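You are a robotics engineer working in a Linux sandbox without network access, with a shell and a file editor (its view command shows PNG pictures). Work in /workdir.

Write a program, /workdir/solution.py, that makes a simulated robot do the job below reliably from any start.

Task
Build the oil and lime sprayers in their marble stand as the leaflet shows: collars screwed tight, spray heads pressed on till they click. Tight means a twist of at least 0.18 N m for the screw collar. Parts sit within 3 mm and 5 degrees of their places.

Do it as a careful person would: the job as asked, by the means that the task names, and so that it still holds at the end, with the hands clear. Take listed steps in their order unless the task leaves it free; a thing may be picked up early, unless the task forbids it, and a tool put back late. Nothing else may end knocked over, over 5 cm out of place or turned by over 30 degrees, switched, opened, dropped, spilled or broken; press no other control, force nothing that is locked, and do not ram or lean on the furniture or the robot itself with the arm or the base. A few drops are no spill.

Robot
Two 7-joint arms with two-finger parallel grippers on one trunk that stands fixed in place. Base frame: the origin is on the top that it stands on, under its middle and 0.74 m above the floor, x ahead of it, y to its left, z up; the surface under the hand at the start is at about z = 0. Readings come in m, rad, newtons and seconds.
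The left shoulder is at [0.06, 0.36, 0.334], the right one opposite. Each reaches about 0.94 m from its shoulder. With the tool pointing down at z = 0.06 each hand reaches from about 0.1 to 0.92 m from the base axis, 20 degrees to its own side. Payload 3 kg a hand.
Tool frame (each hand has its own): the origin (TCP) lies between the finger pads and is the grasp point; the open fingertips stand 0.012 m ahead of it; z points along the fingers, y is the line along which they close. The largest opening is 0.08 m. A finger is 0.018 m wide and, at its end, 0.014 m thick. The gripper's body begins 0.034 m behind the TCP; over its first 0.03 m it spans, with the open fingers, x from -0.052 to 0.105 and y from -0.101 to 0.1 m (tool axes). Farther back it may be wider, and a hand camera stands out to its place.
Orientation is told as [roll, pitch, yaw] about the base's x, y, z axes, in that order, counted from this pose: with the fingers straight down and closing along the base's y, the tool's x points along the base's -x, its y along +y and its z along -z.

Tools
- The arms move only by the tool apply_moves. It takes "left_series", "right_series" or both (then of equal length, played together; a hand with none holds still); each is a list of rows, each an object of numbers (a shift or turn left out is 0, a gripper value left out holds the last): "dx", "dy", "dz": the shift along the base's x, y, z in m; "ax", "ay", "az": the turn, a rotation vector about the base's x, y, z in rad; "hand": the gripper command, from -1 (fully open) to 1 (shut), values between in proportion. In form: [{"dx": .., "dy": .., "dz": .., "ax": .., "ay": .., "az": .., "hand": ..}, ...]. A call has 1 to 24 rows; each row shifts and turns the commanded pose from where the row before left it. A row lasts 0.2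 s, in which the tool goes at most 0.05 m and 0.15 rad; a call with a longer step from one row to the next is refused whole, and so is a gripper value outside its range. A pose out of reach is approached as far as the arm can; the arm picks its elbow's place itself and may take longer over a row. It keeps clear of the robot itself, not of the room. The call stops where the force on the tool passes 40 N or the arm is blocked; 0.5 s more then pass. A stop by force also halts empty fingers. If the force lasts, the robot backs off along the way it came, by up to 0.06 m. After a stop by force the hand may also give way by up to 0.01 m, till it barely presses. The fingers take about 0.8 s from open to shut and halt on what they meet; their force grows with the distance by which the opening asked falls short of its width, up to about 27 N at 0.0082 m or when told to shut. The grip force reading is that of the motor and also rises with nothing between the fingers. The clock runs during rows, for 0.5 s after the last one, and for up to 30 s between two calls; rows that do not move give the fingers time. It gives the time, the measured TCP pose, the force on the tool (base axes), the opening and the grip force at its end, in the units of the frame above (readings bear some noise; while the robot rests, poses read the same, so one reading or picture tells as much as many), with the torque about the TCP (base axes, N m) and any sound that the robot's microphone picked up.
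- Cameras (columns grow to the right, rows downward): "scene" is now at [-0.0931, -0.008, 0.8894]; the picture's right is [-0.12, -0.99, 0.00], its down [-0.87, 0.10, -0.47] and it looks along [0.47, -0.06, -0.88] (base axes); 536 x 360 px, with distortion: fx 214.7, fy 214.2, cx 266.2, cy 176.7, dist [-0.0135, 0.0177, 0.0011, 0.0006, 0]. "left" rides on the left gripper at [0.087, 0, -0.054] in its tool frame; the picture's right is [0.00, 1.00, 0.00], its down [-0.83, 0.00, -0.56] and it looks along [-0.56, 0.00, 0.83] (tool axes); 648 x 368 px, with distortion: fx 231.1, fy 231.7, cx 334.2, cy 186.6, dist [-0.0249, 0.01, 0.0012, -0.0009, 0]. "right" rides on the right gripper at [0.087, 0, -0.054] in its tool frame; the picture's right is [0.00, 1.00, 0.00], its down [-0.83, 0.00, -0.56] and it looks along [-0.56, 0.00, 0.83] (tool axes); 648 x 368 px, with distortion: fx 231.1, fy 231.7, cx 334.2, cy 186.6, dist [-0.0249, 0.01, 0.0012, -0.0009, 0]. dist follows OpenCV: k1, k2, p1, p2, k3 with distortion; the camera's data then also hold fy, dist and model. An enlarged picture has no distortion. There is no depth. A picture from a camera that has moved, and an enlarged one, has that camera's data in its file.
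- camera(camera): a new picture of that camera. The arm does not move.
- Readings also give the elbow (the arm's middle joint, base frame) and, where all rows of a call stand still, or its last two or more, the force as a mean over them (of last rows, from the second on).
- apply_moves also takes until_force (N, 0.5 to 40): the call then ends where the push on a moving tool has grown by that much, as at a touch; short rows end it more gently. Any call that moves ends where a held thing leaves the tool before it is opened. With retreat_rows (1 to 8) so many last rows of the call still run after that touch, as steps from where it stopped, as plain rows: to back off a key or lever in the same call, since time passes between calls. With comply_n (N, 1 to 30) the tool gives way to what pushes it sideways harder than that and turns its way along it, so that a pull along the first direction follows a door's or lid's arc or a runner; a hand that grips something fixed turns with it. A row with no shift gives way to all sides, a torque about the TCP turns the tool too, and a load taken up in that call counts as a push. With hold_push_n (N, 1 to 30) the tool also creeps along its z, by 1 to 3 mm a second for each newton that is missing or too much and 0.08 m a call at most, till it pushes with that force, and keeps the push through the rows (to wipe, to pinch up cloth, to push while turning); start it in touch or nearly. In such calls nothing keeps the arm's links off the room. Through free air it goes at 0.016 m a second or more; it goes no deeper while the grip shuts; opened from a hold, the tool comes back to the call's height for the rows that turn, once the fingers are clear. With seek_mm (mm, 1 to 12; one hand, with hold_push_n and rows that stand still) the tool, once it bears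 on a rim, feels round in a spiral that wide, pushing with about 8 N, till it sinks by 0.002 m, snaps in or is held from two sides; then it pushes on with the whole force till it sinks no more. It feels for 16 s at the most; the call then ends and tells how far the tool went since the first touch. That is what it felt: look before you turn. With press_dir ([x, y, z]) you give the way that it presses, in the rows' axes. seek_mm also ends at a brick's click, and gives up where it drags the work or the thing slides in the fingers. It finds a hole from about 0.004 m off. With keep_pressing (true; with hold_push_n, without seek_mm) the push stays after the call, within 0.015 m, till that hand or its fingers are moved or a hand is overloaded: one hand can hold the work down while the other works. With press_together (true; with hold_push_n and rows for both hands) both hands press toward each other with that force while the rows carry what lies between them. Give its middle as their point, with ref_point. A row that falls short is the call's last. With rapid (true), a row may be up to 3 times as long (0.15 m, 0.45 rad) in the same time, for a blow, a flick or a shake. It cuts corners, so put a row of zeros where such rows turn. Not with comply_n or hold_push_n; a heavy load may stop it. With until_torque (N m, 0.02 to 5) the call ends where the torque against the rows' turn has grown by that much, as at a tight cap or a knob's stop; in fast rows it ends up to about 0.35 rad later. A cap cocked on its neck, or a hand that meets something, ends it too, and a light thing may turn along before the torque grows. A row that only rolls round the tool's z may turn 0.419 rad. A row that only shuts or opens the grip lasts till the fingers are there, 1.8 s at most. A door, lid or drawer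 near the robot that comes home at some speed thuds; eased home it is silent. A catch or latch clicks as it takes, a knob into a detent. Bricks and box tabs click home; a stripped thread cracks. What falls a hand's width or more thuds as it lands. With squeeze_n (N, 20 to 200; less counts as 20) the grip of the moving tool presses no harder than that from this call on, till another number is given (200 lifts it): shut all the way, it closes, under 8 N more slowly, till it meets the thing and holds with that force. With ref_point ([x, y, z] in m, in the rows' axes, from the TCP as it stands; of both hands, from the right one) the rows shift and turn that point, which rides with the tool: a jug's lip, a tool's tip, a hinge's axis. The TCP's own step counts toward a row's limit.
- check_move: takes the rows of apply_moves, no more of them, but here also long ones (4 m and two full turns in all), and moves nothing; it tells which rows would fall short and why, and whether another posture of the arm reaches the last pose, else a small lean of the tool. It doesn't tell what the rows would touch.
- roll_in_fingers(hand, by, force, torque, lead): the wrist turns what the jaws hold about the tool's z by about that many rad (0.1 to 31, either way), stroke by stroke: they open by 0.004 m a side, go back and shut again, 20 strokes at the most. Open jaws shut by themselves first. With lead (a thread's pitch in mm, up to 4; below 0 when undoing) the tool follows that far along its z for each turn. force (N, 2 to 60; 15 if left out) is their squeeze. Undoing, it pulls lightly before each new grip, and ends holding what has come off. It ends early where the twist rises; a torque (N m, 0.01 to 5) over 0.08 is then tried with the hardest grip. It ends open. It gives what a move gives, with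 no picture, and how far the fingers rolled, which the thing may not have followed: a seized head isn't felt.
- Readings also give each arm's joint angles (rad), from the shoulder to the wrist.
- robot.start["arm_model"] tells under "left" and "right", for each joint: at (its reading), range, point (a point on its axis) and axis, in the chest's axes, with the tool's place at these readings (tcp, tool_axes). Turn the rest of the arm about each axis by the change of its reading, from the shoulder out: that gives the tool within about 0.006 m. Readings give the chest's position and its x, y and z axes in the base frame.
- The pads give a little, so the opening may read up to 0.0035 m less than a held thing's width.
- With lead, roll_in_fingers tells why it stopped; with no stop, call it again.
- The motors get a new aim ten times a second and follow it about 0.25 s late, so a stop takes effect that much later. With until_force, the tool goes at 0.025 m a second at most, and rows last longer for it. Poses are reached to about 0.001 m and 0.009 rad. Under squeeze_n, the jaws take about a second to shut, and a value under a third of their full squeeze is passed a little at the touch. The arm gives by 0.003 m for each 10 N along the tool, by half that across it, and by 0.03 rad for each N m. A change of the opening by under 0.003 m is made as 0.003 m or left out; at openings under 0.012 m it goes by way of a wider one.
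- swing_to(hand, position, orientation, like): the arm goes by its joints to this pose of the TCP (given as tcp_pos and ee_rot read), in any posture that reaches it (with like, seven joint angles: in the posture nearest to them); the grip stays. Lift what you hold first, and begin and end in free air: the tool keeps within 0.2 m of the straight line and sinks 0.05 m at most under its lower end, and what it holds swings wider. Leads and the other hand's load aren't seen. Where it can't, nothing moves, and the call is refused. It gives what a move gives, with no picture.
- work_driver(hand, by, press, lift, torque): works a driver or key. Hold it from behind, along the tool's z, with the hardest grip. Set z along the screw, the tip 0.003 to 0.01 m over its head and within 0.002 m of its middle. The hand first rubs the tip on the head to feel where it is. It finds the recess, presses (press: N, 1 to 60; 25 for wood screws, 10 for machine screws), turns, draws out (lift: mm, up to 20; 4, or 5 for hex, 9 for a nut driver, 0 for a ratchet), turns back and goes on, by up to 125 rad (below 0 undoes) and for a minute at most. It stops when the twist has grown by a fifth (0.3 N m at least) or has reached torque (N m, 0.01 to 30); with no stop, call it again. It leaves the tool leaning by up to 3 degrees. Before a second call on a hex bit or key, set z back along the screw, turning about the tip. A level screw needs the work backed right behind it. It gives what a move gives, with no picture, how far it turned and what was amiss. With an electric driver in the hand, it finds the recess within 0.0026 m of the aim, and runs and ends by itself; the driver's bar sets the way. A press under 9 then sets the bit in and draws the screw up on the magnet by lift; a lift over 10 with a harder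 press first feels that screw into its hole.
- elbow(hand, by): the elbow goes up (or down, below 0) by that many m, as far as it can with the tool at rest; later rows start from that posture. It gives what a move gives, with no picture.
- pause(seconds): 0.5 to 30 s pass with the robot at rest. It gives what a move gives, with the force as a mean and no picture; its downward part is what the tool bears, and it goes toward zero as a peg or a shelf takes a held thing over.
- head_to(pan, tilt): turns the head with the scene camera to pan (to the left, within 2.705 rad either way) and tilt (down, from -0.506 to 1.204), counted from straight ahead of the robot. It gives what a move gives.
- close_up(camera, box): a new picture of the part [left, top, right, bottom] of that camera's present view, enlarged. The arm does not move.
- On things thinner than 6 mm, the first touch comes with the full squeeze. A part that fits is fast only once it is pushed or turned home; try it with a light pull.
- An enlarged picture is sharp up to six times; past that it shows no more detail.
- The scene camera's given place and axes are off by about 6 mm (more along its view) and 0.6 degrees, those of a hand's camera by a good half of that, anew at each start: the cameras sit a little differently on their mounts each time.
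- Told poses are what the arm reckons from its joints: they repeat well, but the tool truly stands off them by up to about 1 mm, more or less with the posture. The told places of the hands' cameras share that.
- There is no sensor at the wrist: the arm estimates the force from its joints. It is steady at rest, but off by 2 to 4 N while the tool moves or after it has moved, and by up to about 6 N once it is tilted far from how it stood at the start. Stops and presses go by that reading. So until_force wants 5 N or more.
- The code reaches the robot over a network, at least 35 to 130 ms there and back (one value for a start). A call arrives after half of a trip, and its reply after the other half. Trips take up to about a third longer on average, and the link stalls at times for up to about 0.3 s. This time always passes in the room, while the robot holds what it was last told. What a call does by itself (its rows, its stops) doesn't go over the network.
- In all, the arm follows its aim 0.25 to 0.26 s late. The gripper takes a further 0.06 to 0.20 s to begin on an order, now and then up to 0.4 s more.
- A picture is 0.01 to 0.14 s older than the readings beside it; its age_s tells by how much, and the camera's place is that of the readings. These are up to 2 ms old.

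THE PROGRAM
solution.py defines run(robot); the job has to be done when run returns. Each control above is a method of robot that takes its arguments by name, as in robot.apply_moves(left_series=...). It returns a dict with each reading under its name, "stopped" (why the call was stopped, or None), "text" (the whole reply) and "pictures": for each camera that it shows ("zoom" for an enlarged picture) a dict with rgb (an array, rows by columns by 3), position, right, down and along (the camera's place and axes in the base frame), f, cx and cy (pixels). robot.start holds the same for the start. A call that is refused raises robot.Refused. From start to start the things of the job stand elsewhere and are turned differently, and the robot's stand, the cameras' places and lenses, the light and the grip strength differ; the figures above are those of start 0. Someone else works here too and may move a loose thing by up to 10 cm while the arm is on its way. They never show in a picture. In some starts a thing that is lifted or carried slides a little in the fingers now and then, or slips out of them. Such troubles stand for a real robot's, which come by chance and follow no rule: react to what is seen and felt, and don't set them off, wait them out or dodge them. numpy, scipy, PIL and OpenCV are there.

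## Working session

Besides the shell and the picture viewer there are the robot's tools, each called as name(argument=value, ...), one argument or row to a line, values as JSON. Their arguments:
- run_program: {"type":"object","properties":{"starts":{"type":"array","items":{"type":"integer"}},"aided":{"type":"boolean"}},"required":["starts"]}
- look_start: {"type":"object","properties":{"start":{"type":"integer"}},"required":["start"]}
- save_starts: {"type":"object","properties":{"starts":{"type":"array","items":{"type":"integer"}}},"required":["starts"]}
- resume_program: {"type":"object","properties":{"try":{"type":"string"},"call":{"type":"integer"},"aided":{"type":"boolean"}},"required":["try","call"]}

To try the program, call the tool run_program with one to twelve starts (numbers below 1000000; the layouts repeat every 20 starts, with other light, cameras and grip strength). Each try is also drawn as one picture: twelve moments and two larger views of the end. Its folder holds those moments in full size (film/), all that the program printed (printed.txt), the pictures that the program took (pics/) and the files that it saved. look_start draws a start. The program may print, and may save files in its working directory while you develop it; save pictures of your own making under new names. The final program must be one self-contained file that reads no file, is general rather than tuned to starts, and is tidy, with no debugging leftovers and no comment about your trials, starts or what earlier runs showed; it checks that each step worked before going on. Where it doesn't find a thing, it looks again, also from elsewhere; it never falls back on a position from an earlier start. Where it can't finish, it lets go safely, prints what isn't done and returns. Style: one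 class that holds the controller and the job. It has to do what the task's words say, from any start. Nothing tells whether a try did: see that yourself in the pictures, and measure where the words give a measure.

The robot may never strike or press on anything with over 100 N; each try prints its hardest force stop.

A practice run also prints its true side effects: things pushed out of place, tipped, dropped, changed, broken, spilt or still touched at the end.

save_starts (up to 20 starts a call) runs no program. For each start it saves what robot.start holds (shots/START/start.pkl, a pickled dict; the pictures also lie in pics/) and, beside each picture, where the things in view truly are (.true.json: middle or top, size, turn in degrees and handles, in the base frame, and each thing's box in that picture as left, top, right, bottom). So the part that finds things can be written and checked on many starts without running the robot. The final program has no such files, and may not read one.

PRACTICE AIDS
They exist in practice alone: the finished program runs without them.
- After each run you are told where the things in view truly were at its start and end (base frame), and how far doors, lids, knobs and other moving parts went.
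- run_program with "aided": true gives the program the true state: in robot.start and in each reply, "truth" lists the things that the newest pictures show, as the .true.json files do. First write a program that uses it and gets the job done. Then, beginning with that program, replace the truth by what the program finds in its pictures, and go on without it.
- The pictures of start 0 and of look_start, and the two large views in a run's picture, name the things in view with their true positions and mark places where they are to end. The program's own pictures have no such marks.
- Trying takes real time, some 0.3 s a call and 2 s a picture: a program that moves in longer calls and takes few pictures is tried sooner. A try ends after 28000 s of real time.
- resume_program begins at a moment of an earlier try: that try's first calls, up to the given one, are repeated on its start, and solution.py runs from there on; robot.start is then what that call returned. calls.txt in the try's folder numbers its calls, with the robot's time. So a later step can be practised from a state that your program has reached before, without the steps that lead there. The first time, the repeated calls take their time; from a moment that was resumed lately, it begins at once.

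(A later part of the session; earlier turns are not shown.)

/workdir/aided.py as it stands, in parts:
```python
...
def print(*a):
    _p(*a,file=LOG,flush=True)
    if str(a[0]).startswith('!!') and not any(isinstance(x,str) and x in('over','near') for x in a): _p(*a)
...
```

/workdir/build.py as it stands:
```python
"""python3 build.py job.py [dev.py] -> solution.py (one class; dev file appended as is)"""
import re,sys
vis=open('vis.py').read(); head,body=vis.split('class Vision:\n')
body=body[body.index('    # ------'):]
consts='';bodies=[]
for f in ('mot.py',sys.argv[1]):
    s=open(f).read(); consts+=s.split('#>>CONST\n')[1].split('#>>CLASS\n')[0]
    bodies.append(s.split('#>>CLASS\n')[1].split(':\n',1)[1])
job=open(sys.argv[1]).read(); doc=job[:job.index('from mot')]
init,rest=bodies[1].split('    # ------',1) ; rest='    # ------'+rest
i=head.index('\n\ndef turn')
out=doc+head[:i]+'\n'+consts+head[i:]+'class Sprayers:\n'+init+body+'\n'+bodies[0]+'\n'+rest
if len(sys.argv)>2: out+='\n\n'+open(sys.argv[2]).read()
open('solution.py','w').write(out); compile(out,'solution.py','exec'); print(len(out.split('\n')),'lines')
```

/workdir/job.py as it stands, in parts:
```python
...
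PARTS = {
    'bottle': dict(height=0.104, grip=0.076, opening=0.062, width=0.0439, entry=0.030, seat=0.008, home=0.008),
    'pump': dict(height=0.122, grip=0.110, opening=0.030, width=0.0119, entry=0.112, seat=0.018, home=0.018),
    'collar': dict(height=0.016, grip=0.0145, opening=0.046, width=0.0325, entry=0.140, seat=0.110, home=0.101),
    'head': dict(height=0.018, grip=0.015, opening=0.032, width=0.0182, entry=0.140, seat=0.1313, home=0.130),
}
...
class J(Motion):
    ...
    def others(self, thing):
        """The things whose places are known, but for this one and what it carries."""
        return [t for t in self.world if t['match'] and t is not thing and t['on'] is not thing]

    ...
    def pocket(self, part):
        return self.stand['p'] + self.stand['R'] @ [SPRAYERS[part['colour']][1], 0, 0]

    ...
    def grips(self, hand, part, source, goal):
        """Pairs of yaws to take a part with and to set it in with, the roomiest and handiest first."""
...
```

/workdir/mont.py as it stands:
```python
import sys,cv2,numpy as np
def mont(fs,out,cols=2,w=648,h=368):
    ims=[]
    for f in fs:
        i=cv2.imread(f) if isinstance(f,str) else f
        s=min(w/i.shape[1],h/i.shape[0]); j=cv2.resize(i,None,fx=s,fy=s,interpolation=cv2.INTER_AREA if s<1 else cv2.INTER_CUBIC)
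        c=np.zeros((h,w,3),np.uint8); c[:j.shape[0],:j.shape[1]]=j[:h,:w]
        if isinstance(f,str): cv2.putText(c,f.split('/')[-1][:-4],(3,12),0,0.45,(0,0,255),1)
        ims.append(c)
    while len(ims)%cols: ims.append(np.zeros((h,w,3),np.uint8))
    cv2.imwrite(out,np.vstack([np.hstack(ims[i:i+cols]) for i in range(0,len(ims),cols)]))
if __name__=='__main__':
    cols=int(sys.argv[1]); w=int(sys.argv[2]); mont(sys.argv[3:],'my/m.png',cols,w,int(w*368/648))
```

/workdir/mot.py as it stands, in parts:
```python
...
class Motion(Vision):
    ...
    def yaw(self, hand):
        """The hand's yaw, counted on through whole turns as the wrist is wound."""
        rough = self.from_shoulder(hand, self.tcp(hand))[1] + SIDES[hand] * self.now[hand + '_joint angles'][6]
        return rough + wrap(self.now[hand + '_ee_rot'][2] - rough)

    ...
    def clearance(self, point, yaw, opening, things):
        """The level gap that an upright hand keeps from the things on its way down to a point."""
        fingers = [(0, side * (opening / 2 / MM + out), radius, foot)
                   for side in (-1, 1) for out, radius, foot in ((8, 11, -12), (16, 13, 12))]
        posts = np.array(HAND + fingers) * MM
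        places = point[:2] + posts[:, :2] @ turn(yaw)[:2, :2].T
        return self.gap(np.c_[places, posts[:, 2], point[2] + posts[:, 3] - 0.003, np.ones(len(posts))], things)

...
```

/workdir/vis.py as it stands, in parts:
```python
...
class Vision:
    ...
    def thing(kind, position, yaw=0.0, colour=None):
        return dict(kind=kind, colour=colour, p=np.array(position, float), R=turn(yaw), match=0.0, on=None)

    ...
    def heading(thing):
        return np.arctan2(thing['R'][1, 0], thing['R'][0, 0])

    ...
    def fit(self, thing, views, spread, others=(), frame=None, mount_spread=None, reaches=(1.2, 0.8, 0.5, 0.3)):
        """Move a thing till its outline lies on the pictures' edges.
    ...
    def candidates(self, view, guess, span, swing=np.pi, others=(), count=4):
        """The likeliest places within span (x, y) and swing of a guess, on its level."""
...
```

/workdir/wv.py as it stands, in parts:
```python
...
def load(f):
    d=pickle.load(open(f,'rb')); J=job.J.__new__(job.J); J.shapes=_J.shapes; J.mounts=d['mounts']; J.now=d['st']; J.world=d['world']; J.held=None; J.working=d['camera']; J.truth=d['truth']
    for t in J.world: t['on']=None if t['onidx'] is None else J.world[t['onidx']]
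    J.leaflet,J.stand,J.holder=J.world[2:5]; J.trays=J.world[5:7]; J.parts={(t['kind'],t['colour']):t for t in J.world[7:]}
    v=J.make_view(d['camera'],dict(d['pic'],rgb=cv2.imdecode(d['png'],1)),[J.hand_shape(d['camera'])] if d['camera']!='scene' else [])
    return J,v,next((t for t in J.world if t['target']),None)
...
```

```bash
cd /workdir; cat > t12.py <<'E'
from wv import *
f=sorted(glob.glob('runs/023_start45/w*'))[-1]; J,v,t=load(f); p=J.parts['collar','green']; print(f,p['p']*1e3,J.yaw('left'))
spec=PARTS['collar']; src=p['p']+[0,0,spec['grip']]; goal=J.pocket(p)+[0,0,spec['home']+spec['grip']]
print([(round(a,2),round(b,2)) for a,b in J.grips('left',p,src,goal)][:10])
for y in np.arange(-1,1,.2): print('%.1f'%y,[(o['kind'],round(J.clearance(src,y,.046,[o])*1e3)) for o in J.others(p) if J.clearance(src,y,.046,[o])<0.02])
print(J.holder['p'],np.degrees(J.heading(J.holder)))
J,v,t=load(glob.glob('runs/023_start46/w001*')[0]); c=J.candidates(v,J.thing('leaflet',[.55,0,0],-np.pi/2),np.array([.14,.25]),0.7,J.others(J.leaflet),6)
for u in c: r=J.fit(u,[v],[.004,.004,0,0,0,.05]); print(u['p']*1e3,u['match'],r['p']*1e3,r['match'])
E
python3 t12.py; grep -n check_move runs/023_start45/calls.txt | tail -3 | cut -c1-400; grep -h "leaflet" runs/023*/log.txt | cut -c1-100
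```

```text
runs/023_start45/w048_inspectC_collar.pkl [ 281.5 -244.4    4. ] -2.454
[(np.float64(-0.52), np.float64(-1.55)), (np.float64(-0.44), np.float64(-1.55)), (np.float64(-0.35), np.float64(-1.55)), (np.float64(0.44), np.float64(-1.55)), (np.float64(-0.61), np.float64(-1.55)), (np.float64(-0.52), np.float64(0.02)), (np.float64(-0.26), np.float64(-1.55)), (np.float64(0.35), np.float64(-1.55)), (np.float64(-0.17), np.float64(-1.55)), (np.float64(0.26), np.float64(-1.55))]
-1.0 [('holder', -18), ('tray', 10)]
-0.8 [('holder', -9), ('tray', 10)]
-0.6 [('holder', 2), ('tray', 6)]
-0.4 [('holder', 14), ('tray', 3)]
-0.2 [('holder', 19), ('tray', 1)]
-0.0 [('holder', 18), ('tray', 0)]
0.2 [('holder', 19), ('tray', 1)]
0.4 [('tray', 2)]
0.6 [('holder', 12), ('tray', 5)]
0.8 [('holder', -3), ('tray', 9)]
[ 0.4 -0.2  0. ] -89.52268855537396
[550.  124.7   0. ] 0.8381558157088487 [550.8 128.4   0. ] 0.5235485858695192
[571.  131.7   0. ] 0.46145125711786966 [561.5 133.    0. ] 0.39498332454289986
[550.  14.   0.] 0.4518690714055622 [552.   12.1   0. ] 0.46249521504568025
[ 557.  -138.7    0. ] 0.33188739850321114 [ 554.6 -141.3    0. ] 0.34385791990725456
[536.  138.7   0. ] 0.32843789386530287 [536.8 136.2   0. ] 0.3024660927507103
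[550.  56.   0.] 0.3226098780691431 [549.1  55.6   0. ] 0.4160031522495256
205:205 313.5 s check_move
206:206 313.6 s check_move
207:207 313.7 s check_move
   6.6  upd leaflet/- at [593.9   1.8   0. ] -94deg m0.66
   6.6  upd leaflet/- at [578.7   0.3   0. ] -94deg m0.81
   6.7  upd leaflet/- at [564.  -55.7   0. ] -94deg m0.66
   6.7  upd leaflet/- at [552.1 -53.8   0. ] -94deg m0.88
   7.0  upd leaflet/- at [567.    3.2  -0. ] -89deg m0.62
   7.0  upd leaflet/- at [550.2   3.2  -0. ] -89deg m0.80
   7.7  NOT LOCATED leaflet/- at [0. 0. 0.] -90deg m0.00 ((0.14, 0.25), 0.7, [0.55, 0, 0])
```

```bash
cd /workdir; grep -n -B1 -m1 -A2 "30[34]\.[0-9] s check_move" runs/023_start45/calls.txt; awk '{print $4}' runs/023_start45/calls.txt | tail -75 | uniq -c; cp solution.py sol_dev.bak; cat > solution.py <<'E'
import numpy as np
def run(robot):
    s=robot.start; p=np.array(s['left_tcp_pos']); print(p,s['left_ee_rot'],s['left_joint angles'],s['left_elbow'],s['right_tcp_pos'])
    y0=-2.454
    for q,y in(([0.2815,-0.2444,0.0185],-0.52),([0.2815,-0.2444,0.0185],0.35),([0.287,0.024,0.1155],-1.55),([0.287,0.024,0.1155],0.02)):
        a=np.r_[q[:2],0.22]; d=a-p
        print(robot.check_move(left_series=[dict(dx=d[0],dy=d[1],dz=d[2],az=y-y0),dict(dz=q[2]-0.22)])['text'][:400])
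E
```

```text
173-173 304.0 s close_up
174:174 304.2 s check_move
175-175 304.3 s check_move
176-176 304.4 s check_move
      1 apply_moves
      2 close_up
      7 apply_moves
      2 close_up
      2 check_move
      2 apply_moves
      1 close_up
      2 check_move
      2 apply_moves
      1 close_up
      4 apply_moves
      1 close_up
      1 apply_moves
      2 close_up
      1 apply_moves
      1 close_up
      2 apply_moves
      1 roll_in_fingers
      3 apply_moves
      2 close_up
     16 check_move
      2 apply_moves
     16 check_move
      1 apply_moves
```

resume_program(
  try="023_start45",
  call=173,
)

```text
start 45: the program ran to its end; ended at 304 s after 4 calls; force stops 0; side effects: none; picture: runs/024_start45/film.png
truly, at the start (base frame, m): marble stand middle [0.287, -0.013, 0.015], turned 91.0 degrees; oil sprayer bottle middle [0.365, 0.261, 0.056], turned -87.0 degrees; spray pump middle [0.37, -0.169, 0.074], turned -90.0 degrees; lime juice bottle middle [0.369, 0.171, 0.056], turned -87.0 degrees; spray pump middle [0.37, -0.241, 0.074], turned -90.0 degrees; screw collar middle [0.28, -0.165, 0.012], turned -90.0 degrees; yellow spray head middle [0.281, 0.172, 0.013], turned -87.0 degrees; screw collar middle [0.28, -0.245, 0.012], turned -90.0 degrees; green spray head middle [0.277, 0.252, 0.013], turned -87.0 degrees; sprayer leaflet middle [0.561, -0.001, 0.133], turned -89.0 degrees; grey tray middle [0.327, 0.214, 0.007], turned -87.0 degrees; pump holder middle [0.37, -0.205, 0.056], turned -90.0 degrees; orange napkin middle [0.464, -0.425, 0.019], its own corners [[0.526, -0.39, 0.018], [0.559, -0.511, 0.021], [0.444, -0.545, 0.001], [0.387, -0.32, 0.001]], 38% lying open
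truly, at the end (base frame, m): marble stand middle [0.287, -0.013, 0.015], turned 91.0 degrees; oil sprayer bottle middle [0.287, -0.05, 0.06], turned -88.0 degrees; spray pump middle [0.287, -0.05, 0.079], turned -177.0 degrees; lime juice bottle middle [0.286, 0.023, 0.06], turned -89.0 degrees; screw collar middle [0.287, -0.05, 0.109], turned -58.0 degrees; screw collar middle [0.28, -0.245, 0.012], turned -90.0 degrees; pump holder middle [0.37, -0.205, 0.056], turned -90.0 degrees; black tray middle [0.325, -0.205, 0.007], turned -90.0 degrees; sprayer leaflet middle [0.561, -0.001, 0.133], turned -89.0 degrees; grey tray middle [0.327, 0.214, 0.007], turned -87.0 degrees; orange napkin middle [0.464, -0.425, 0.019], its own corners [[0.526, -0.39, 0.018], [0.559, -0.511, 0.021], [0.444, -0.545, 0.001], [0.387, -0.32, 0.001]], 38% lying open
[ 0.2885 -0.05    0.1655] [0.0, 0.0, -2.454] [-0.665, -0.321, 1.768, 2.473, 0.522, 0.672, -1.765] [0.0191, 0.2251, 0.6291] [0.4807, -0.4411, 0.5204]
left hand would fall short: row 2 (row 2: the arm would meet the other arm; short by 0.19 m and 0.0 rad; another posture of the arm reaches the last pose)
left hand would fall short: row 2 (row 2: the arm would meet the other arm; short by 0.2 m and 0.0 rad; another posture of the arm reaches the last pose)
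every row is in reach
every row is in reach
```

```bash
cd /workdir; cat > t13.py <<'E'
import pickle,glob,sys,numpy as np
for d in sorted(glob.glob('runs/'+sys.argv[1]+'*')):
    out=[]
    for f in sorted(glob.glob(d+'/w*.pkl')):
        x=pickle.load(open(f,'rb')); c=x['camera']
        if '001_' in f: print(x['st']['left_joint angles'],x['st']['right_joint angles'])
        if c!='scene' and ('look_round' in f or 'inspect_' in f or 'carry' in f): q=x['st'][c+'_joint angles']; out.append('%s%s:%.1f/%.1f'%(c[0],f.split('_')[-2][:2],q[1],q[2]))
    print(d[5:],' '.join(out))
E
python3 t13.py 023
```

```text
[-0.035, -0.401, -0.12, 2.0, -0.047, 1.539, -0.143] [-0.037, -0.401, -0.12, 2.0, -0.045, 1.539, -0.148]
023_start42 rro:0.7/-0.8 rca:0.9/-1.8 rin:0.8/-1.6 rro:0.4/-0.8 rca:-0.2/-1.0 rin:0.1/-1.0 lro:0.7/0.9 lca:-0.6/0.8 lin:-0.4/1.0 lro:0.5/1.0 lca:-0.5/0.9 lin:-0.2/1.2 lro:-0.8/1.7 lca:-0.6/1.3 lin:-0.2/0.6 lro:0.5/0.5 lca:-0.1/0.9 lin:-0.1/0.9 rro:0.2/-0.1 rca:-0.1/-0.0 rin:-0.1/0.0 rro:-0.2/0.1 rin:-0.1/0.1 rro:-0.2/0.1 rin:-0.1/0.2 rro:-0.2/0.2 rin:-0.1/0.2 rro:-0.2/0.2 rin:-0.1/0.2
[-0.031, -0.405, -0.122, 2.004, -0.049, 1.539, -0.143] [0.08, -0.412, -0.209, 2.004, -0.086, 1.543, -0.11]
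023_start43 rro:0.7/-0.8 rca:-0.1/-0.9 rin:0.1/-0.9 rro:0.5/-1.0 rca:0.8/-1.9 rin:0.7/-1.6 rro:0.8/-2.1 rca:0.6/-1.8 rin:0.6/-1.5 rro:1.2/-2.0 lca:-0.3/-0.5 lin:-0.1/-0.4 lro:0.4/0.1 lca:-0.0/0.3 lin:0.0/0.6 lro:0.3/0.6 lca:-0.1/0.6 lin:-0.0/0.8 rro:0.8/-1.4 rro:0.6/-1.3 rro:0.8/-1.2 rca:0.7/-1.5 rin:0.6/-1.5 rro:0.6/-1.7 rin:0.6/-1.5 rro:0.5/-0.5 rca:-0.1/-0.1 rin:-0.1/-0.1
[-0.01, -0.403, -0.138, 2.004, -0.054, 1.538, -0.136] [-0.038, -0.405, -0.117, 2.005, -0.045, 1.539, -0.143]
023_start45 rro:0.7/0.8 rca:-0.5/0.8 rin:-0.3/1.0 rro:0.5/0.9 rca:-0.4/1.0 rin:-0.1/1.4 rro:-0.4/0.4 rca:-0.7/0.9 rin:-0.4/1.1 lro:-0.7/2.2 lca:0.6/2.2 lin:0.4/1.9 lro:-0.5/2.1 lca:-0.3/1.6 lin:-0.3/1.8
[-0.206, -0.398, 0.014, 2.002, 0.005, 1.541, -0.192] [0.515, -0.483, -0.531, 1.997, -0.236, 1.571, 0.037]
023_start46 rro:0.8/-0.4 rca:0.2/-1.1 rin:0.4/-0.9 rro:0.5/-0.3 rca:0.2/-0.4 rin:0.3/-0.4 rro:-0.3/-0.5 rca:0.0/-0.2 rin:0.2/-0.2 rro:-0.6/-0.8 rca:0.1/-0.5 rin:0.3/-0.5 lro:0.2/1.1 lca:-0.5/0.8 lin:-0.3/0.2 lro:0.3/0.5 lca:-0.1/0.4 lin:-0.1/0.4 rro:0.4/-0.0 rca:0.2/0.2 rin:0.2/0.2 rro:0.7/0.6 rca:0.9/1.4 rin:0.8/1.4
```

```bash
cd /workdir; cat > solution.py <<'E'
import numpy as np
def run(robot):
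    def show(t,r): print(t,r['clock'],r['left_tcp_pos'],r['left_ee_rot'],r['left_joint angles'],r['left_elbow'],[l for l in r['text'].split('\n') if not l.startswith(('left','right','chest','head pan','clock'))]); return r
    r=show('elbow',robot.elbow(hand='left',by=0.3))
    p=np.array(r['left_tcp_pos']); d=np.array([0.2815,-0.2444,0.22])-p
    print(robot.check_move(left_series=[dict(dx=d[0],dy=d[1],dz=d[2],az=-0.52+2.454),dict(dz=0.0185-0.22)])['text'][:200])
    r=show('turn',robot.apply_moves(left_series=[dict(dx=d[0]/16,dy=d[1]/16,dz=d[2]/16,az=1.934/16)]*16))
    r=show('elbow',robot.elbow(hand='left',by=0.3))
    print(robot.check_move(left_series=[dict(dz=0.0185-0.22)])['text'][:200])
    r=show('swing',robot.swing_to(hand='left',position=[0.2815,-0.2444,0.3],orientation=[0,0,-0.52],like=[1.2,0.3,0,1.8,0,1.0,0.7]))
    print(robot.check_move(left_series=[dict(dz=0.0185-0.3)])['text'][:200])
E
```

```text
(no output)
```

resume_program(
  try="023_start45",
  call=173,
)

```text
start 45: the program ran to its end; ended at 317 s after 7 calls; force stops 0; side effects: none; picture: runs/025_start45/film.png
truly, at the start (base frame, m): marble stand middle [0.287, -0.013, 0.015], turned 91.0 degrees; oil sprayer bottle middle [0.365, 0.261, 0.056], turned -87.0 degrees; spray pump middle [0.37, -0.169, 0.074], turned -90.0 degrees; lime juice bottle middle [0.369, 0.171, 0.056], turned -87.0 degrees; spray pump middle [0.37, -0.241, 0.074], turned -90.0 degrees; screw collar middle [0.28, -0.165, 0.012], turned -90.0 degrees; yellow spray head middle [0.281, 0.172, 0.013], turned -87.0 degrees; screw collar middle [0.28, -0.245, 0.012], turned -90.0 degrees; green spray head middle [0.277, 0.252, 0.013], turned -87.0 degrees; sprayer leaflet middle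 [0.561, -0.001, 0.133], turned -89.0 degrees; grey tray middle [0.327, 0.214, 0.007], turned -87.0 degrees; pump holder middle [0.37, -0.205, 0.056], turned -90.0 degrees; orange napkin middle [0.464, -0.425, 0.019], its own corners [[0.526, -0.39, 0.018], [0.559, -0.511, 0.021], [0.444, -0.545, 0.001], [0.387, -0.32, 0.001]], 38% lying open
truly, at the end (base frame, m): marble stand middle [0.287, -0.013, 0.015], turned 91.0 degrees; oil sprayer bottle middle [0.287, -0.05, 0.06], turned -88.0 degrees; spray pump middle [0.287, -0.05, 0.079], turned -177.0 degrees; lime juice bottle middle [0.286, 0.023, 0.06], turned -89.0 degrees; spray pump middle [0.287, 0.024, 0.079], turned 179.0 degrees; screw collar middle [0.287, -0.05, 0.109], turned -58.0 degrees; yellow spray head middle [0.281, 0.172, 0.013], turned -87.0 degrees; screw collar middle [0.28, -0.245, 0.012], turned -90.0 degrees; green spray head middle [0.277, 0.252, 0.013], turned -87.0 degrees; pump holder middle [0.37, -0.205, 0.056], turned -90.0 degrees; black tray middle [0.325, -0.205, 0.007], turned -90.0 degrees; orange napkin middle [0.464, -0.425, 0.019], its own corners [[0.526, -0.39, 0.018], [0.559, -0.511, 0.021], [0.444, -0.545, 0.001], [0.387, -0.32, 0.001]], 38% lying open; sprayer leaflet middle [0.561, -0.001, 0.133], turned -89.0 degrees
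elbow 305.4 [0.2883, -0.05, 0.1652] [0.0, 0.0, -2.454] [-1.019, -0.108, 2.098, 2.496, 0.164, 0.599, -1.51] [0.081, 0.2593, 0.6439] []
left hand would fall short: row 2 (row 2: the arm would meet the other arm; short by 0.191 m and 0.0 rad; another posture of the arm reaches the last pose)
turn 310.2 [0.2815, -0.2455, 0.2192] [0.004, 0.002, -0.518] [-1.417, -0.473, 2.574, 1.799, 0.302, 0.96, 0.513] [0.0718, 0.1502, 0.5831] []
elbow 311.3 [0.2817, -0.2452, 0.2191] [0.003, 0.0, -0.522] [-1.609, -0.429, 2.794, 1.806, 0.175, 0.937, 0.586] [0.0961, 0.1588, 0.5888] []
left hand would fall short: row 1 (row 1: the arm would meet the other arm; short by 0.186 m and 0.0 rad; another posture of the arm reaches the last pose)
swing 316.8 [0.2817, -0.2444, 0.2997] [0.0, 0.004, -0.518] [1.176, 0.318, 0.047, 1.728, -0.016, 1.1, 0.71] [0.1239, 0.1952, 0.6089] []
every row is in reach
```

```bash
cd /workdir && ls && wc -l vis.py mot.py job.py dev.py build.py
```

```text
aided.py
ba.py
build.py
collect.py
cols.pkl
dev.py
job.py
lib0.py
mont.py
mot.py
mounts.pkl
my
pics
pk.py
runs
sec.sh
shots
side.py
sol_dev.bak
solution.py
start0
t1.py
t10.py
t11.py
t12.py
t13.py
t2.py
t3.py
t4.py
t5.py
t6.py
t7.py
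t8.py
t9.py
t_check.py
top.py
tv.py
vis.py
wv.py
  397 vis.py
  144 mot.py
  467 job.py
   67 dev.py
   14 build.py
 1089 total
ctx3: dims fixed, leaflet/arm base shapes, gap/has_room, nozzle_turn added to vis.py (+-1deg). job.py = full job; dev.py = logging wrapper (python3 build.py job.py dev.py); final: python3 build.py job.py
```

```bash
cd /workdir && cat vis.py
```

```text
import functools

import cv2
import numpy as np
from scipy.optimize import least_squares
from scipy.spatial.transform import Rotation

MM = 0.001
AROUND = ((1, 0), (0, 1), (-1, 0), (0, -1))

# Shapes in mm, in each thing's own frame (origin under its middle, z up, front towards -y).
# solids: upright prisms (x, y, half length, half width, corner radius, foot, top, visible edges:
#         t = top rim, f = foot rim, s = sides); rims: level outlines (x, y, half length, half
#         width, corner radius, height); labels: (middle, half side, half side, colour);
# walls: the prisms to keep clear of, where they are not the solids; grain: the size of its details.
SHAPES = {
    'stand': dict(
        solids=[(0, 0, 78, 40, 0.3, 0, 30, 'tfs')],
        labels=[((x, -32.9, 30), (20, 0, 0), (0, 5.2, 0), c) for x, c in ((-37, 'yellow'), (37, 'green'))],
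        grain=3, period=360),
    'bottle': dict(
        solids=[(0, 0, 22, 22, 7, 1, 78, 'fs'), (0, 0, 17, 17, 9, 78, 86, ''), (0, 0, 12.2, 12.2, 12.2, 86, 104, 't')],
        rims=[(0, 0, 7.4, 7.4, 7.4, 104)],
        labels=[((22.3 * x, 22.3 * y, 46), (14 * y, 14 * x, 0), (0, 0, 9.8), 'own') for x, y in AROUND],
        grain=2.5, period=90),
    'pump': dict(
        solids=[(0, 0, 2.75, 2.75, 2.75, 112, 121.5, 'ts'), (0, 0, 6.5, 6.5, 6.5, 96, 111.3, 'ts'),
                (0, 0, 12.5, 12.5, 12.5, 94, 96, 'tf'), (0, 0, 6.75, 6.75, 6.75, 70, 94, 's'),
                (0, 0, 2.25, 2.25, 2.25, 0, 64, 's')],
        grain=1.2, period=0),
    'collar': dict(
        solids=[(0, 0, 17, 17, 17, 0.3, 14, 'fs'), (0, 0, 16.6, 16.6, 16.6, 14, 15, 't')],
        rims=[(0, 0, 7, 7, 7, 16.2)],
        grain=2, period=0),
    'head': dict(
        solids=[(0, 0, 9.5, 9.5, 9.5, 0.5, 16, 'fs'), (0, 0, 8.3, 8.3, 8.3, 16, 18, 't')],
        spots=[((0, 0, 18), 'own')],
        grain=2, period=0),
    'holder': dict(
        solids=[(0, 0, 73, 15, 0.5, 101, 103, 't'), (0, 0, 73, 30, 0.5, 0, 2, 't'),
                (-72, 0, 1, 15, 0.5, 2, 101, 's'), (72, 0, 1, 15, 0.5, 2, 101, 's')],
        grain=3, period=180),
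    'tray': dict(
        solids=[(0, 0, 90, 100, 15, 0, 4, '')],
        rims=[(0, 0, 90, 100, 15, 13)],
        walls=[(86 * x, 96 * y, 4 + 86 * abs(y), 4 + 96 * abs(x), 4, 0, 13) for x, y in AROUND],
        grain=4, period=180),
    'leaflet': dict(
        solids=[(0, 7.65 * k, 209, 96.5 - 7.65 * k, 1, 0, 26.5 * k, '') for k in range(1, 11)],
        labels=[((0, -20, 133), (210, 0, 0), (0, 76.5, 132), None)],
        walls=[(0, 7.65 * k, 210, 96.5 - 7.65 * k, 1, 0, 26.5 * k + 26.5) for k in range(10)],
        grain=7, period=360),
    'arm base': dict(
        solids=[(0, 0, 75, 75, 75, 0, 330, 't')],
        grain=7, period=0),
}


def turn(angle):
    """Rotation about the vertical."""
    return Rotation.from_rotvec([0.0, 0.0, angle]).as_matrix()


def wrap(angle, period=2 * np.pi):
    return (angle + period / 2) % period - period / 2


class Vision:
    def __init__(self):
        self.shapes = {kind: self.build_shape(spec) for kind, spec in SHAPES.items()}
        self.mounts = {camera: np.zeros(6) for camera in ('left', 'right', 'scene')}

    # ---------------------------------------------------------------- shapes

    @staticmethod
    def loop(x, y, a, b, r, z):
        """Corners of a closed, level, rounded rectangle."""
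        angle = (np.arange(4)[:, None] + np.linspace(0, 1, 17)) * np.pi / 2
        centre = np.array([[1, 1], [-1, 1], [-1, -1], [1, -1]])[:, None] * [a - r, b - r] + [x, y]
        flat = (centre + r * np.stack([np.cos(angle), np.sin(angle)], -1)).reshape(-1, 2)
        return np.c_[flat, np.full(len(flat), z)] * MM

    @staticmethod
    def trace(corners, spacing):
        """Evenly spaced points and tangents along a closed line."""
        closed = np.vstack([corners, corners[:1]])
        run = np.r_[0, np.cumsum(np.linalg.norm(np.diff(closed, axis=0), axis=1) + 1e-12)]
        count = int(max(16, run[-1] / spacing))
        where = (np.arange(count) + 0.5) * run[-1] / count
        at = lambda s: np.stack([np.interp(s, run, closed[:, k]) for k in range(3)], 1)
        tangent = at(where + 1e-4) - at(where - 1e-4)
        return at(where), tangent / np.linalg.norm(tangent, axis=1, keepdims=True)

    @staticmethod
    def faces(solids):
        """The prisms as half spaces: normals and, for each prism, offsets."""
        angle = np.arange(16) * np.pi / 8
        c, s = np.cos(angle), np.sin(angle)
        normals = np.vstack([np.c_[c, s, 0 * c], [[0, 0, 1], [0, 0, -1]]])
        offsets = [np.r_[x * c + y * s + (a - r) * abs(c) + (b - r) * abs(s) + 0.98 * r, top, -foot]
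                   for x, y, a, b, r, foot, top, *_ in solids]
        return normals, np.array(offsets) * MM

    def build_shape(self, spec):
        spacing = 0.7 * spec['grain'] * MM
        lines = [self.trace(self.loop(*rim), spacing) for rim in spec.get('rims', [])]
        sides = []
        for *ring, foot, top, edges in spec['solids']:
            lines += [self.trace(self.loop(*ring, z), spacing) for z, e in ((top, 't'), (foot, 'f')) if e in edges]
            if 's' in edges:
                sides.append((self.loop(*ring, 0), np.arange(foot * MM + spacing / 2, top * MM, spacing)))
        spots = [(np.array(p) * MM, colour) for p, colour in spec.get('spots', [])]
        for middle, u, v, colour in spec.get('labels', []):
            frame = np.array([[1, 1], [-1, 1], [-1, -1], [1, -1]]) @ np.array([u, v])
            lines.append(self.trace((middle + frame) * MM, spacing / 1.5))
            spots += [((middle + k * np.array(u)) * MM, colour) for k in (-0.8, 0.8) if colour]
        points = np.vstack([p for p, _ in lines])
        return dict(points=points, tangents=np.vstack([t for _, t in lines]), sides=sides, spots=spots,
                    walls=np.array([wall[:7] for wall in spec.get('walls', spec['solids'])]) * MM,
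                    faces=self.faces(spec['solids']), grain=spec['grain'] * MM,
                    period=np.radians(spec['period']), radius=np.linalg.norm(points[:, :2], axis=1).max())

    @staticmethod
    def thing(kind, position, yaw=0.0, colour=None):
        return dict(kind=kind, colour=colour, p=np.array(position, float), R=turn(yaw), match=0.0, on=None)

    @staticmethod
    def heading(thing):
        return np.arctan2(thing['R'][1, 0], thing['R'][0, 0])

    def hidden(self, points, eye, things):
        """Which of the points the things hide from the eye."""
        covered = np.zeros(len(points), bool)
        for thing in things:
            normals, offsets = thing.get('faces') or self.shapes[thing['kind']]['faces']
            start = (points - thing['p']) @ thing['R'] @ normals.T
            rate = (eye - thing['p']) @ thing['R'] @ normals.T - start
            rate[np.abs(rate) < 1e-12] = 1e-12
            t = (offsets[:, None] - 0.2 * MM - start) / rate
            enter = np.where(rate < 0, t, 0).max(2)
            leave = np.where(rate > 0, t, 1).min(2)
            covered |= (enter < leave).any(0)
        return covered

    def gap(self, posts, things):
        """The least level gap between the things and upright round posts (x, y, radius, foot, top)."""
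        least = 1.0
        for thing in things:
            walls = self.shapes[thing['kind']]['walls']
            local = ((posts[:, :2] - thing['p'][:2]) @ turn(self.heading(thing))[:2, :2])[:, None]
            out = np.abs(local - walls[:, :2]) - walls[:, 2:4] + walls[:, 4:5]
            gaps = np.linalg.norm(np.maximum(out, 0), axis=2) + np.minimum(out.max(2), 0) - walls[:, 4] - posts[:, 2:3]
            level = (posts[:, 3:4] < thing['p'][2] + walls[:, 6]) & (posts[:, 4:5] > thing['p'][2] + walls[:, 5])
            least = min(least, gaps[level].min(initial=1.0))
        return least

    def has_room(self, thing, others):
        """Whether the thing can stand there without lying inside another."""
        _, _, a, b, _, foot, top, _ = SHAPES[thing['kind']]['solids'][0]
        waist = thing['p'][2] + (foot + top) / 2 * MM
        return self.gap(np.array([[*thing['p'][:2], min(a, b) * MM, waist, waist]]), others) > -0.008

    # ---------------------------------------------------------------- pictures

    @staticmethod
    def make_view(camera, picture, blockers=()):
        rgb = picture['rgb'].astype(np.float32)
        smooth = cv2.GaussianBlur(rgb, (0, 0), 0.9)
        level = cv2.GaussianBlur(rgb.mean(2), (0, 0), 4)[..., None] + 25
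        r, g, b = cv2.split(smooth)
        return dict(camera=camera, rgb=rgb, blockers=list(blockers), fields={},
                    position=np.array(picture['position']), f=picture['f'],
                    axes=np.c_[picture['right'], picture['down'], picture['along']],
                    centre=np.array([picture['cx'], picture['cy']]), size=np.array(rgb.shape[1::-1]),
                    gx=cv2.Sobel(smooth, -1, 1, 0, scale=1 / 8) / level,
                    gy=cv2.Sobel(smooth, -1, 0, 1, scale=1 / 8) / level,
                    yellow=((g - b) / (r + 10) - 0.29) / 0.13 * (r > g),
                    green=((g - np.maximum(r, b)) / (g + 10) - 0.12) / 0.12)

    def eye(self, view, mount=None):
        """Place and axes of a view's camera, corrected for how it sits on its mount."""
        mount = self.mounts[view['camera']] if mount is None else mount
        return (view['position'] + view['axes'] @ mount[:3],
                view['axes'] @ Rotation.from_rotvec(mount[3:]).as_matrix())

    def project(self, view, points, mount=None):
        place, axes = self.eye(view, mount)
        local = (points - place) @ axes
        return view['centre'] + view['f'] * local[..., :2] / np.maximum(local[..., 2:], 0.01)

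    @staticmethod
    def inside(view, pixels, margin=3):
        return ((pixels > margin) & (pixels < view['size'] - 1 - margin)).all(-1)

    @staticmethod
    def pick(image, pixels):
        """Image values at an (n, m, 2) array of pixels."""
        return cv2.remap(image, pixels.astype(np.float32), None, cv2.INTER_LINEAR)

    def outline(self, view, thing, others=(), thin=1):
        """The thing's edge points that the view can see, their pixels and their normals."""
        shape, eye = self.shapes[thing['kind']], self.eye(view)[0]
        own_eye = (eye - thing['p']) @ thing['R']
        points, tangents = [shape['points']], [shape['tangents']]
        for ring, heights in shape['sides']:
            rays = (ring[:, :2] - own_eye[:2]) @ [1, 1j]
            angles = np.angle(rays / rays.mean())
            if np.ptp(angles) < 2.5:
                for k in (angles.argmin(), angles.argmax()):
                    points.append(ring[k] + heights[:, None] * [0, 0, 1])
                    tangents.append(np.tile([0.0, 0.0, 1.0], (len(heights), 1)))
        points, tangents = (np.vstack(x)[::thin] @ thing['R'].T for x in (points, tangents))
        points = points + thing['p']
        seen = ~self.hidden(points, eye, [thing, *others])
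        points, tangents = points[seen], tangents[seen]
        pixels = self.project(view, points)
        along = self.project(view, points + tangents * 1e-4) - pixels
        return points, pixels, along[:, ::-1] * [1, -1] / (np.linalg.norm(along, axis=1, keepdims=True) + 1e-12)

    def scale(self, view, point):
        """Pixels to a metre at that point."""
        place, axes = self.eye(view)
        return view['f'] / max((point - place) @ axes[:, 2], 0.03)

    def edge_offsets(self, view, pixels, normals, reach):
        """Signed distance from each pixel to the likeliest edge along its normal, and its clarity."""
        steps = np.arange(-np.ceil(reach) - 1, np.ceil(reach) + 1.1, 0.5)
        line = pixels[:, None] + steps[:, None] * normals[:, None]
        gx, gy = self.pick(view['gx'], line), self.pick(view['gy'], line)
        nx, ny = normals[:, 0, None, None], normals[:, 1, None, None]
        across = np.linalg.norm(gx * nx + gy * ny, axis=2)
        aside = np.linalg.norm(gx * ny - gy * nx, axis=2)
        left, mid, right = across[:, :-2], across[:, 1:-1], across[:, 2:]
        clarity = np.clip(mid ** 2 - (2 * aside[:, 1:-1]) ** 2, 0, None) / (mid ** 2 + 0.015 ** 2)
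        clarity *= (mid >= left) & (mid > right)
        best = (clarity * mid ** 0.5 * np.exp(-(steps[1:-1] / reach) ** 2)).argmax(1)
        a, b, c, clarity = (x[np.arange(len(best)), best] for x in (left, mid, right, clarity))
        return steps[1:-1][best] + np.clip(0.25 * (a - c) / (a - 2 * b + c - 1e-9), -0.25, 0.25), clarity

    def fit(self, thing, views, spread, others=(), frame=None, mount_spread=None, reaches=(1.2, 0.8, 0.5, 0.3)):
        """Move a thing till its outline lies on the pictures' edges.

        spread tells how far it may be off in x, y, z and about these axes (of frame, if given);
        with mount_spread the camera's mount is fitted as well. The result's match is the share
        of its outline that the pictures confirm.
        """
        shape, camera = self.shapes[thing['kind']], views[0]['camera']
        frame = np.eye(3) if frame is None else frame
        spread = np.r_[spread, np.zeros(6) if mount_spread is None else mount_spread]
        free, mount = spread > 0, self.mounts[camera].copy()
        pivot = thing['p'] + thing['R'] @ shape['points'].mean(0) * [0, 0, 1]

        def unpack(x):
            step = np.zeros(12)
            step[free] = x * spread[free]
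            spin = Rotation.from_rotvec(frame @ step[3:6]).as_matrix()
            moved = dict(thing, p=pivot + spin @ (thing['p'] - pivot) + frame @ step[:3], R=spin @ thing['R'])
            return moved, mount + step[6:]

        def pair_up(moved, reach):
            pairs = []
            for view in views:
                points, pixels, normals = self.outline(view, moved, [*others, *view['blockers']])
                keep = self.inside(view, pixels)
                if keep.any():
                    scale = self.scale(view, pivot)
                    offset, clarity = self.edge_offsets(view, pixels[keep], normals[keep], max(1.5, reach * scale))
                    pairs.append(dict(view=view, own=(points[keep] - moved['p']) @ moved['R'], normal=normals[keep],
                                      goal=pixels[keep] + offset[:, None] * normals[keep], clarity=clarity,
                                      miss=offset, slack=max(0.7, 0.4 * reach * scale)))
            return pairs

        def misses(x, pairs):
            moved, seat = unpack(x)
            rows = []
            for pair in pairs:
                pixels = self.project(pair['view'], pair['own'] @ moved['R'].T + moved['p'],
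                                      seat if pair['view']['camera'] == camera else None)
                miss = ((pixels - pair['goal']) * pair['normal']).sum(1) / pair['slack']
                rows.append(0.5 * np.sign(miss) * np.sqrt(np.log1p(miss ** 2) * pair['clarity']))
            return np.concatenate([*rows, x])

        x = np.zeros(free.sum())
        moved = thing
        for reach in reaches:
            pairs = pair_up(moved, reach * shape['grain'])
            if pairs and free.any():
                x = least_squares(misses, x, args=(pairs,), method='lm', xtol=1e-3, ftol=1e-4, diff_step=None).x
                moved, self.mounts[camera] = unpack(x)
        pairs = pair_up(moved, 0.3 * shape['grain'])
        hits = np.concatenate([[], *(p['clarity'] * np.exp(-0.5 * (p['miss'] / (1.5 * p['slack'])) ** 2) for p in pairs)])
        return dict(moved, match=hits.sum() / max(len(hits), 0.25 * len(shape['points']) * len(views)))

    def field(self, view, blur):
        """Direction and clarity of the edges round each pixel, as a doubled angle."""
        blur = max(0.5, round(blur * 2) / 2)
        if blur not in view['fields']:
            gx, gy = view['gx'], view['gy']
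            xx, yy, xy = (cv2.GaussianBlur((a * b).sum(2), (0, 0), blur) for a, b in ((gx, gx), (gy, gy), (gx, gy)))
            view['fields'][blur] = np.dstack([xx - yy, 2 * xy]) / (xx + yy + 0.02 ** 2 / blur)[..., None]
        return view['fields'][blur]

    def agreement(self, view, field, points, normals, shifts):
        """How well an outline runs along the picture's edges, for each shift of it."""
        doubled = np.c_[normals[:, 0] ** 2 - normals[:, 1] ** 2, 2 * normals[:, 0] * normals[:, 1]]
        return (self.pick(field, self.project(view, points + shifts[:, None])) * doubled).sum((1, 2)) / len(points)

    def refine(self, thing, view, ranges, spread, others, frame=None):
        """Fit a thing after trying every small shift of it within the ranges in x, y and z (of frame, if given)."""
        shape, frame = self.shapes[thing['kind']], np.eye(3) if frame is None else frame
        step = shape['grain'] / 4
        cells = [np.arange(np.ceil(low / step), high / step + 0.5) * step for low, high in ranges]
        shifts = np.stack(np.meshgrid(*cells), -1).reshape(-1, 3)
        points, _, normals = self.outline(view, thing, [*others, *view['blockers']], max(1, len(shape['points']) // 150))
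        if not len(points):
            return dict(thing, match=0.0)
        field = self.field(view, step * self.scale(view, thing['p']) / 2)
        scores = np.concatenate([self.agreement(view, field, points, normals, shifts[k:k + 4000] @ frame.T)
                                 for k in range(0, len(shifts), 4000)])
        scores -= 0.002 * ((shifts / np.maximum(spread[:3], MM / 10)) ** 2).sum(1)
        moved = dict(thing, p=thing['p'] + frame @ shifts[scores.argmax()])
        return self.fit(moved, [view], spread, others, frame, reaches=(0.5, 0.3))

    def tint(self, view, thing, shifts, others):
        """How well the thing's coloured spots show their colour, for each shift of the thing."""
        spots = self.shapes[thing['kind']]['spots']
        if not spots:
            return np.ones(len(shifts))
        eye = self.eye(view)[0]
        points = np.array([p for p, _ in spots]) @ thing['R'].T + thing['p']
        values = [self.pick(view[thing['colour'] if colour == 'own' else colour],
                            self.project(view, point + shifts)[:, None])[:, 0]
                  for point, (_, colour), hid in zip(points, spots, self.hidden(points, eye, [thing, *others])) if not hid]
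        if not values:
            return np.ones(len(shifts))
        values = np.sort(np.clip(values, 0, 1), axis=0)
        return values[-2:].mean(0) if thing['kind'] == 'bottle' else values.mean(0)

    def candidates(self, view, guess, span, swing=np.pi, others=(), count=4):
        """The likeliest places within span (x, y) and swing of a guess, on its level."""
        shape = self.shapes[guess['kind']]
        grain, eye = shape['grain'], self.eye(view)[0]
        swing = min(swing, shape['period'] / 2)
        half = int(np.ceil(swing * shape['radius'] / (1.6 * grain)))
        spins = [turn(a) for a in np.linspace(-swing, swing, 2 * half + 1)]
        blocks = np.ceil(2 * np.asarray(span) / (0.16 * np.linalg.norm(eye - guess['p']))).astype(int)
        size = np.asarray(span) / blocks
        cells = [np.arange(-np.ceil(s / grain), np.ceil(s / grain) + 1) * grain for s in size]
        shifts = np.stack(np.meshgrid(*cells, [0.0]), -1).reshape(-1, 3)
        thin = max(1, len(shape['points']) // 70)
        is_wide = np.max(span) > 0.03
        screens = [] if is_wide else [*others, *view['blockers']]
        found = []
        for index in np.ndindex(*blocks):
            middle = guess['p'] + np.r_[(2 * np.array(index) + 1 - blocks) * size, 0]
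            usable = shifts[self.inside(view, self.project(view, middle + shifts + shape['points'].mean(0) * [0, 0, 1]))]
            if not len(usable):
                continue
            field = self.field(view, 0.5 * grain * self.scale(view, middle))
            for spin in spins:
                trial = dict(guess, p=middle, R=spin @ guess['R'])
                tint = self.tint(view, trial, usable, screens)
                tried, tint = usable[tint > 0.4], tint[tint > 0.4]
                if not len(tried):
                    continue
                points, _, normals = self.outline(view, trial, screens, thin)
                if not len(points):
                    continue
                for stride, keep in ((5, max(20, len(tried) // 12)), (1, 3)):
                    score = self.agreement(view, field, points[::stride], normals[::stride], tried) * tint
                    best = np.argsort(-score)[:keep]
                    tried, tint, score = tried[best], tint[best], score[best]
                found += [dict(trial, p=middle + shift, match=s) for shift, s in zip(tried, score)]
        chosen = []
        for trial in sorted(found, key=lambda t: -t['match']):
            if len(chosen) == count:
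                break
            if any(np.linalg.norm(trial['p'] - t['p']) < 2.5 * grain for t in chosen):
                continue
            points = shape['points'][::thin] @ trial['R'].T + trial['p']
            if not is_wide or (self.has_room(trial, others) and self.hidden(points, eye, others).mean() < 0.8):
                chosen.append(trial)
        return chosen

    def nozzle_turn(self, view, head):
        """By how much the head's pale nozzle stands turned from where it is thought to be, if seen."""
        angles = np.radians(np.arange(-180, 180.0))
        outward = np.c_[np.sin(angles), -np.cos(angles), 0 * angles] @ head['R'].T
        rings = np.array([head['p'] + 0.0098 * outward + head['R'][:, 2] * z * MM for z in (11.5, 12.5, 13.5, 7, 8)])
        eye, pixels = self.eye(view)[0], self.project(view, rings)
        towards = (eye - head['p'])[:2] / np.linalg.norm((eye - head['p'])[:2])
        seen = (outward[:, :2] @ towards > 0.4) & self.inside(view, pixels).all(0)
        blue = np.log(self.pick(view['rgb'], pixels)[..., 2] + 8)
        paler = (blue[:3].mean(0) - blue[3:].mean(0)) * seen
        spot = paler > max(0.35, paler.max() / 2)
        spot &= np.abs(wrap(angles - angles[paler.argmax()])) < 0.5
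        return np.angle(np.exp(1j * angles[spot]).sum()) if spot.sum() >= 10 else None
```

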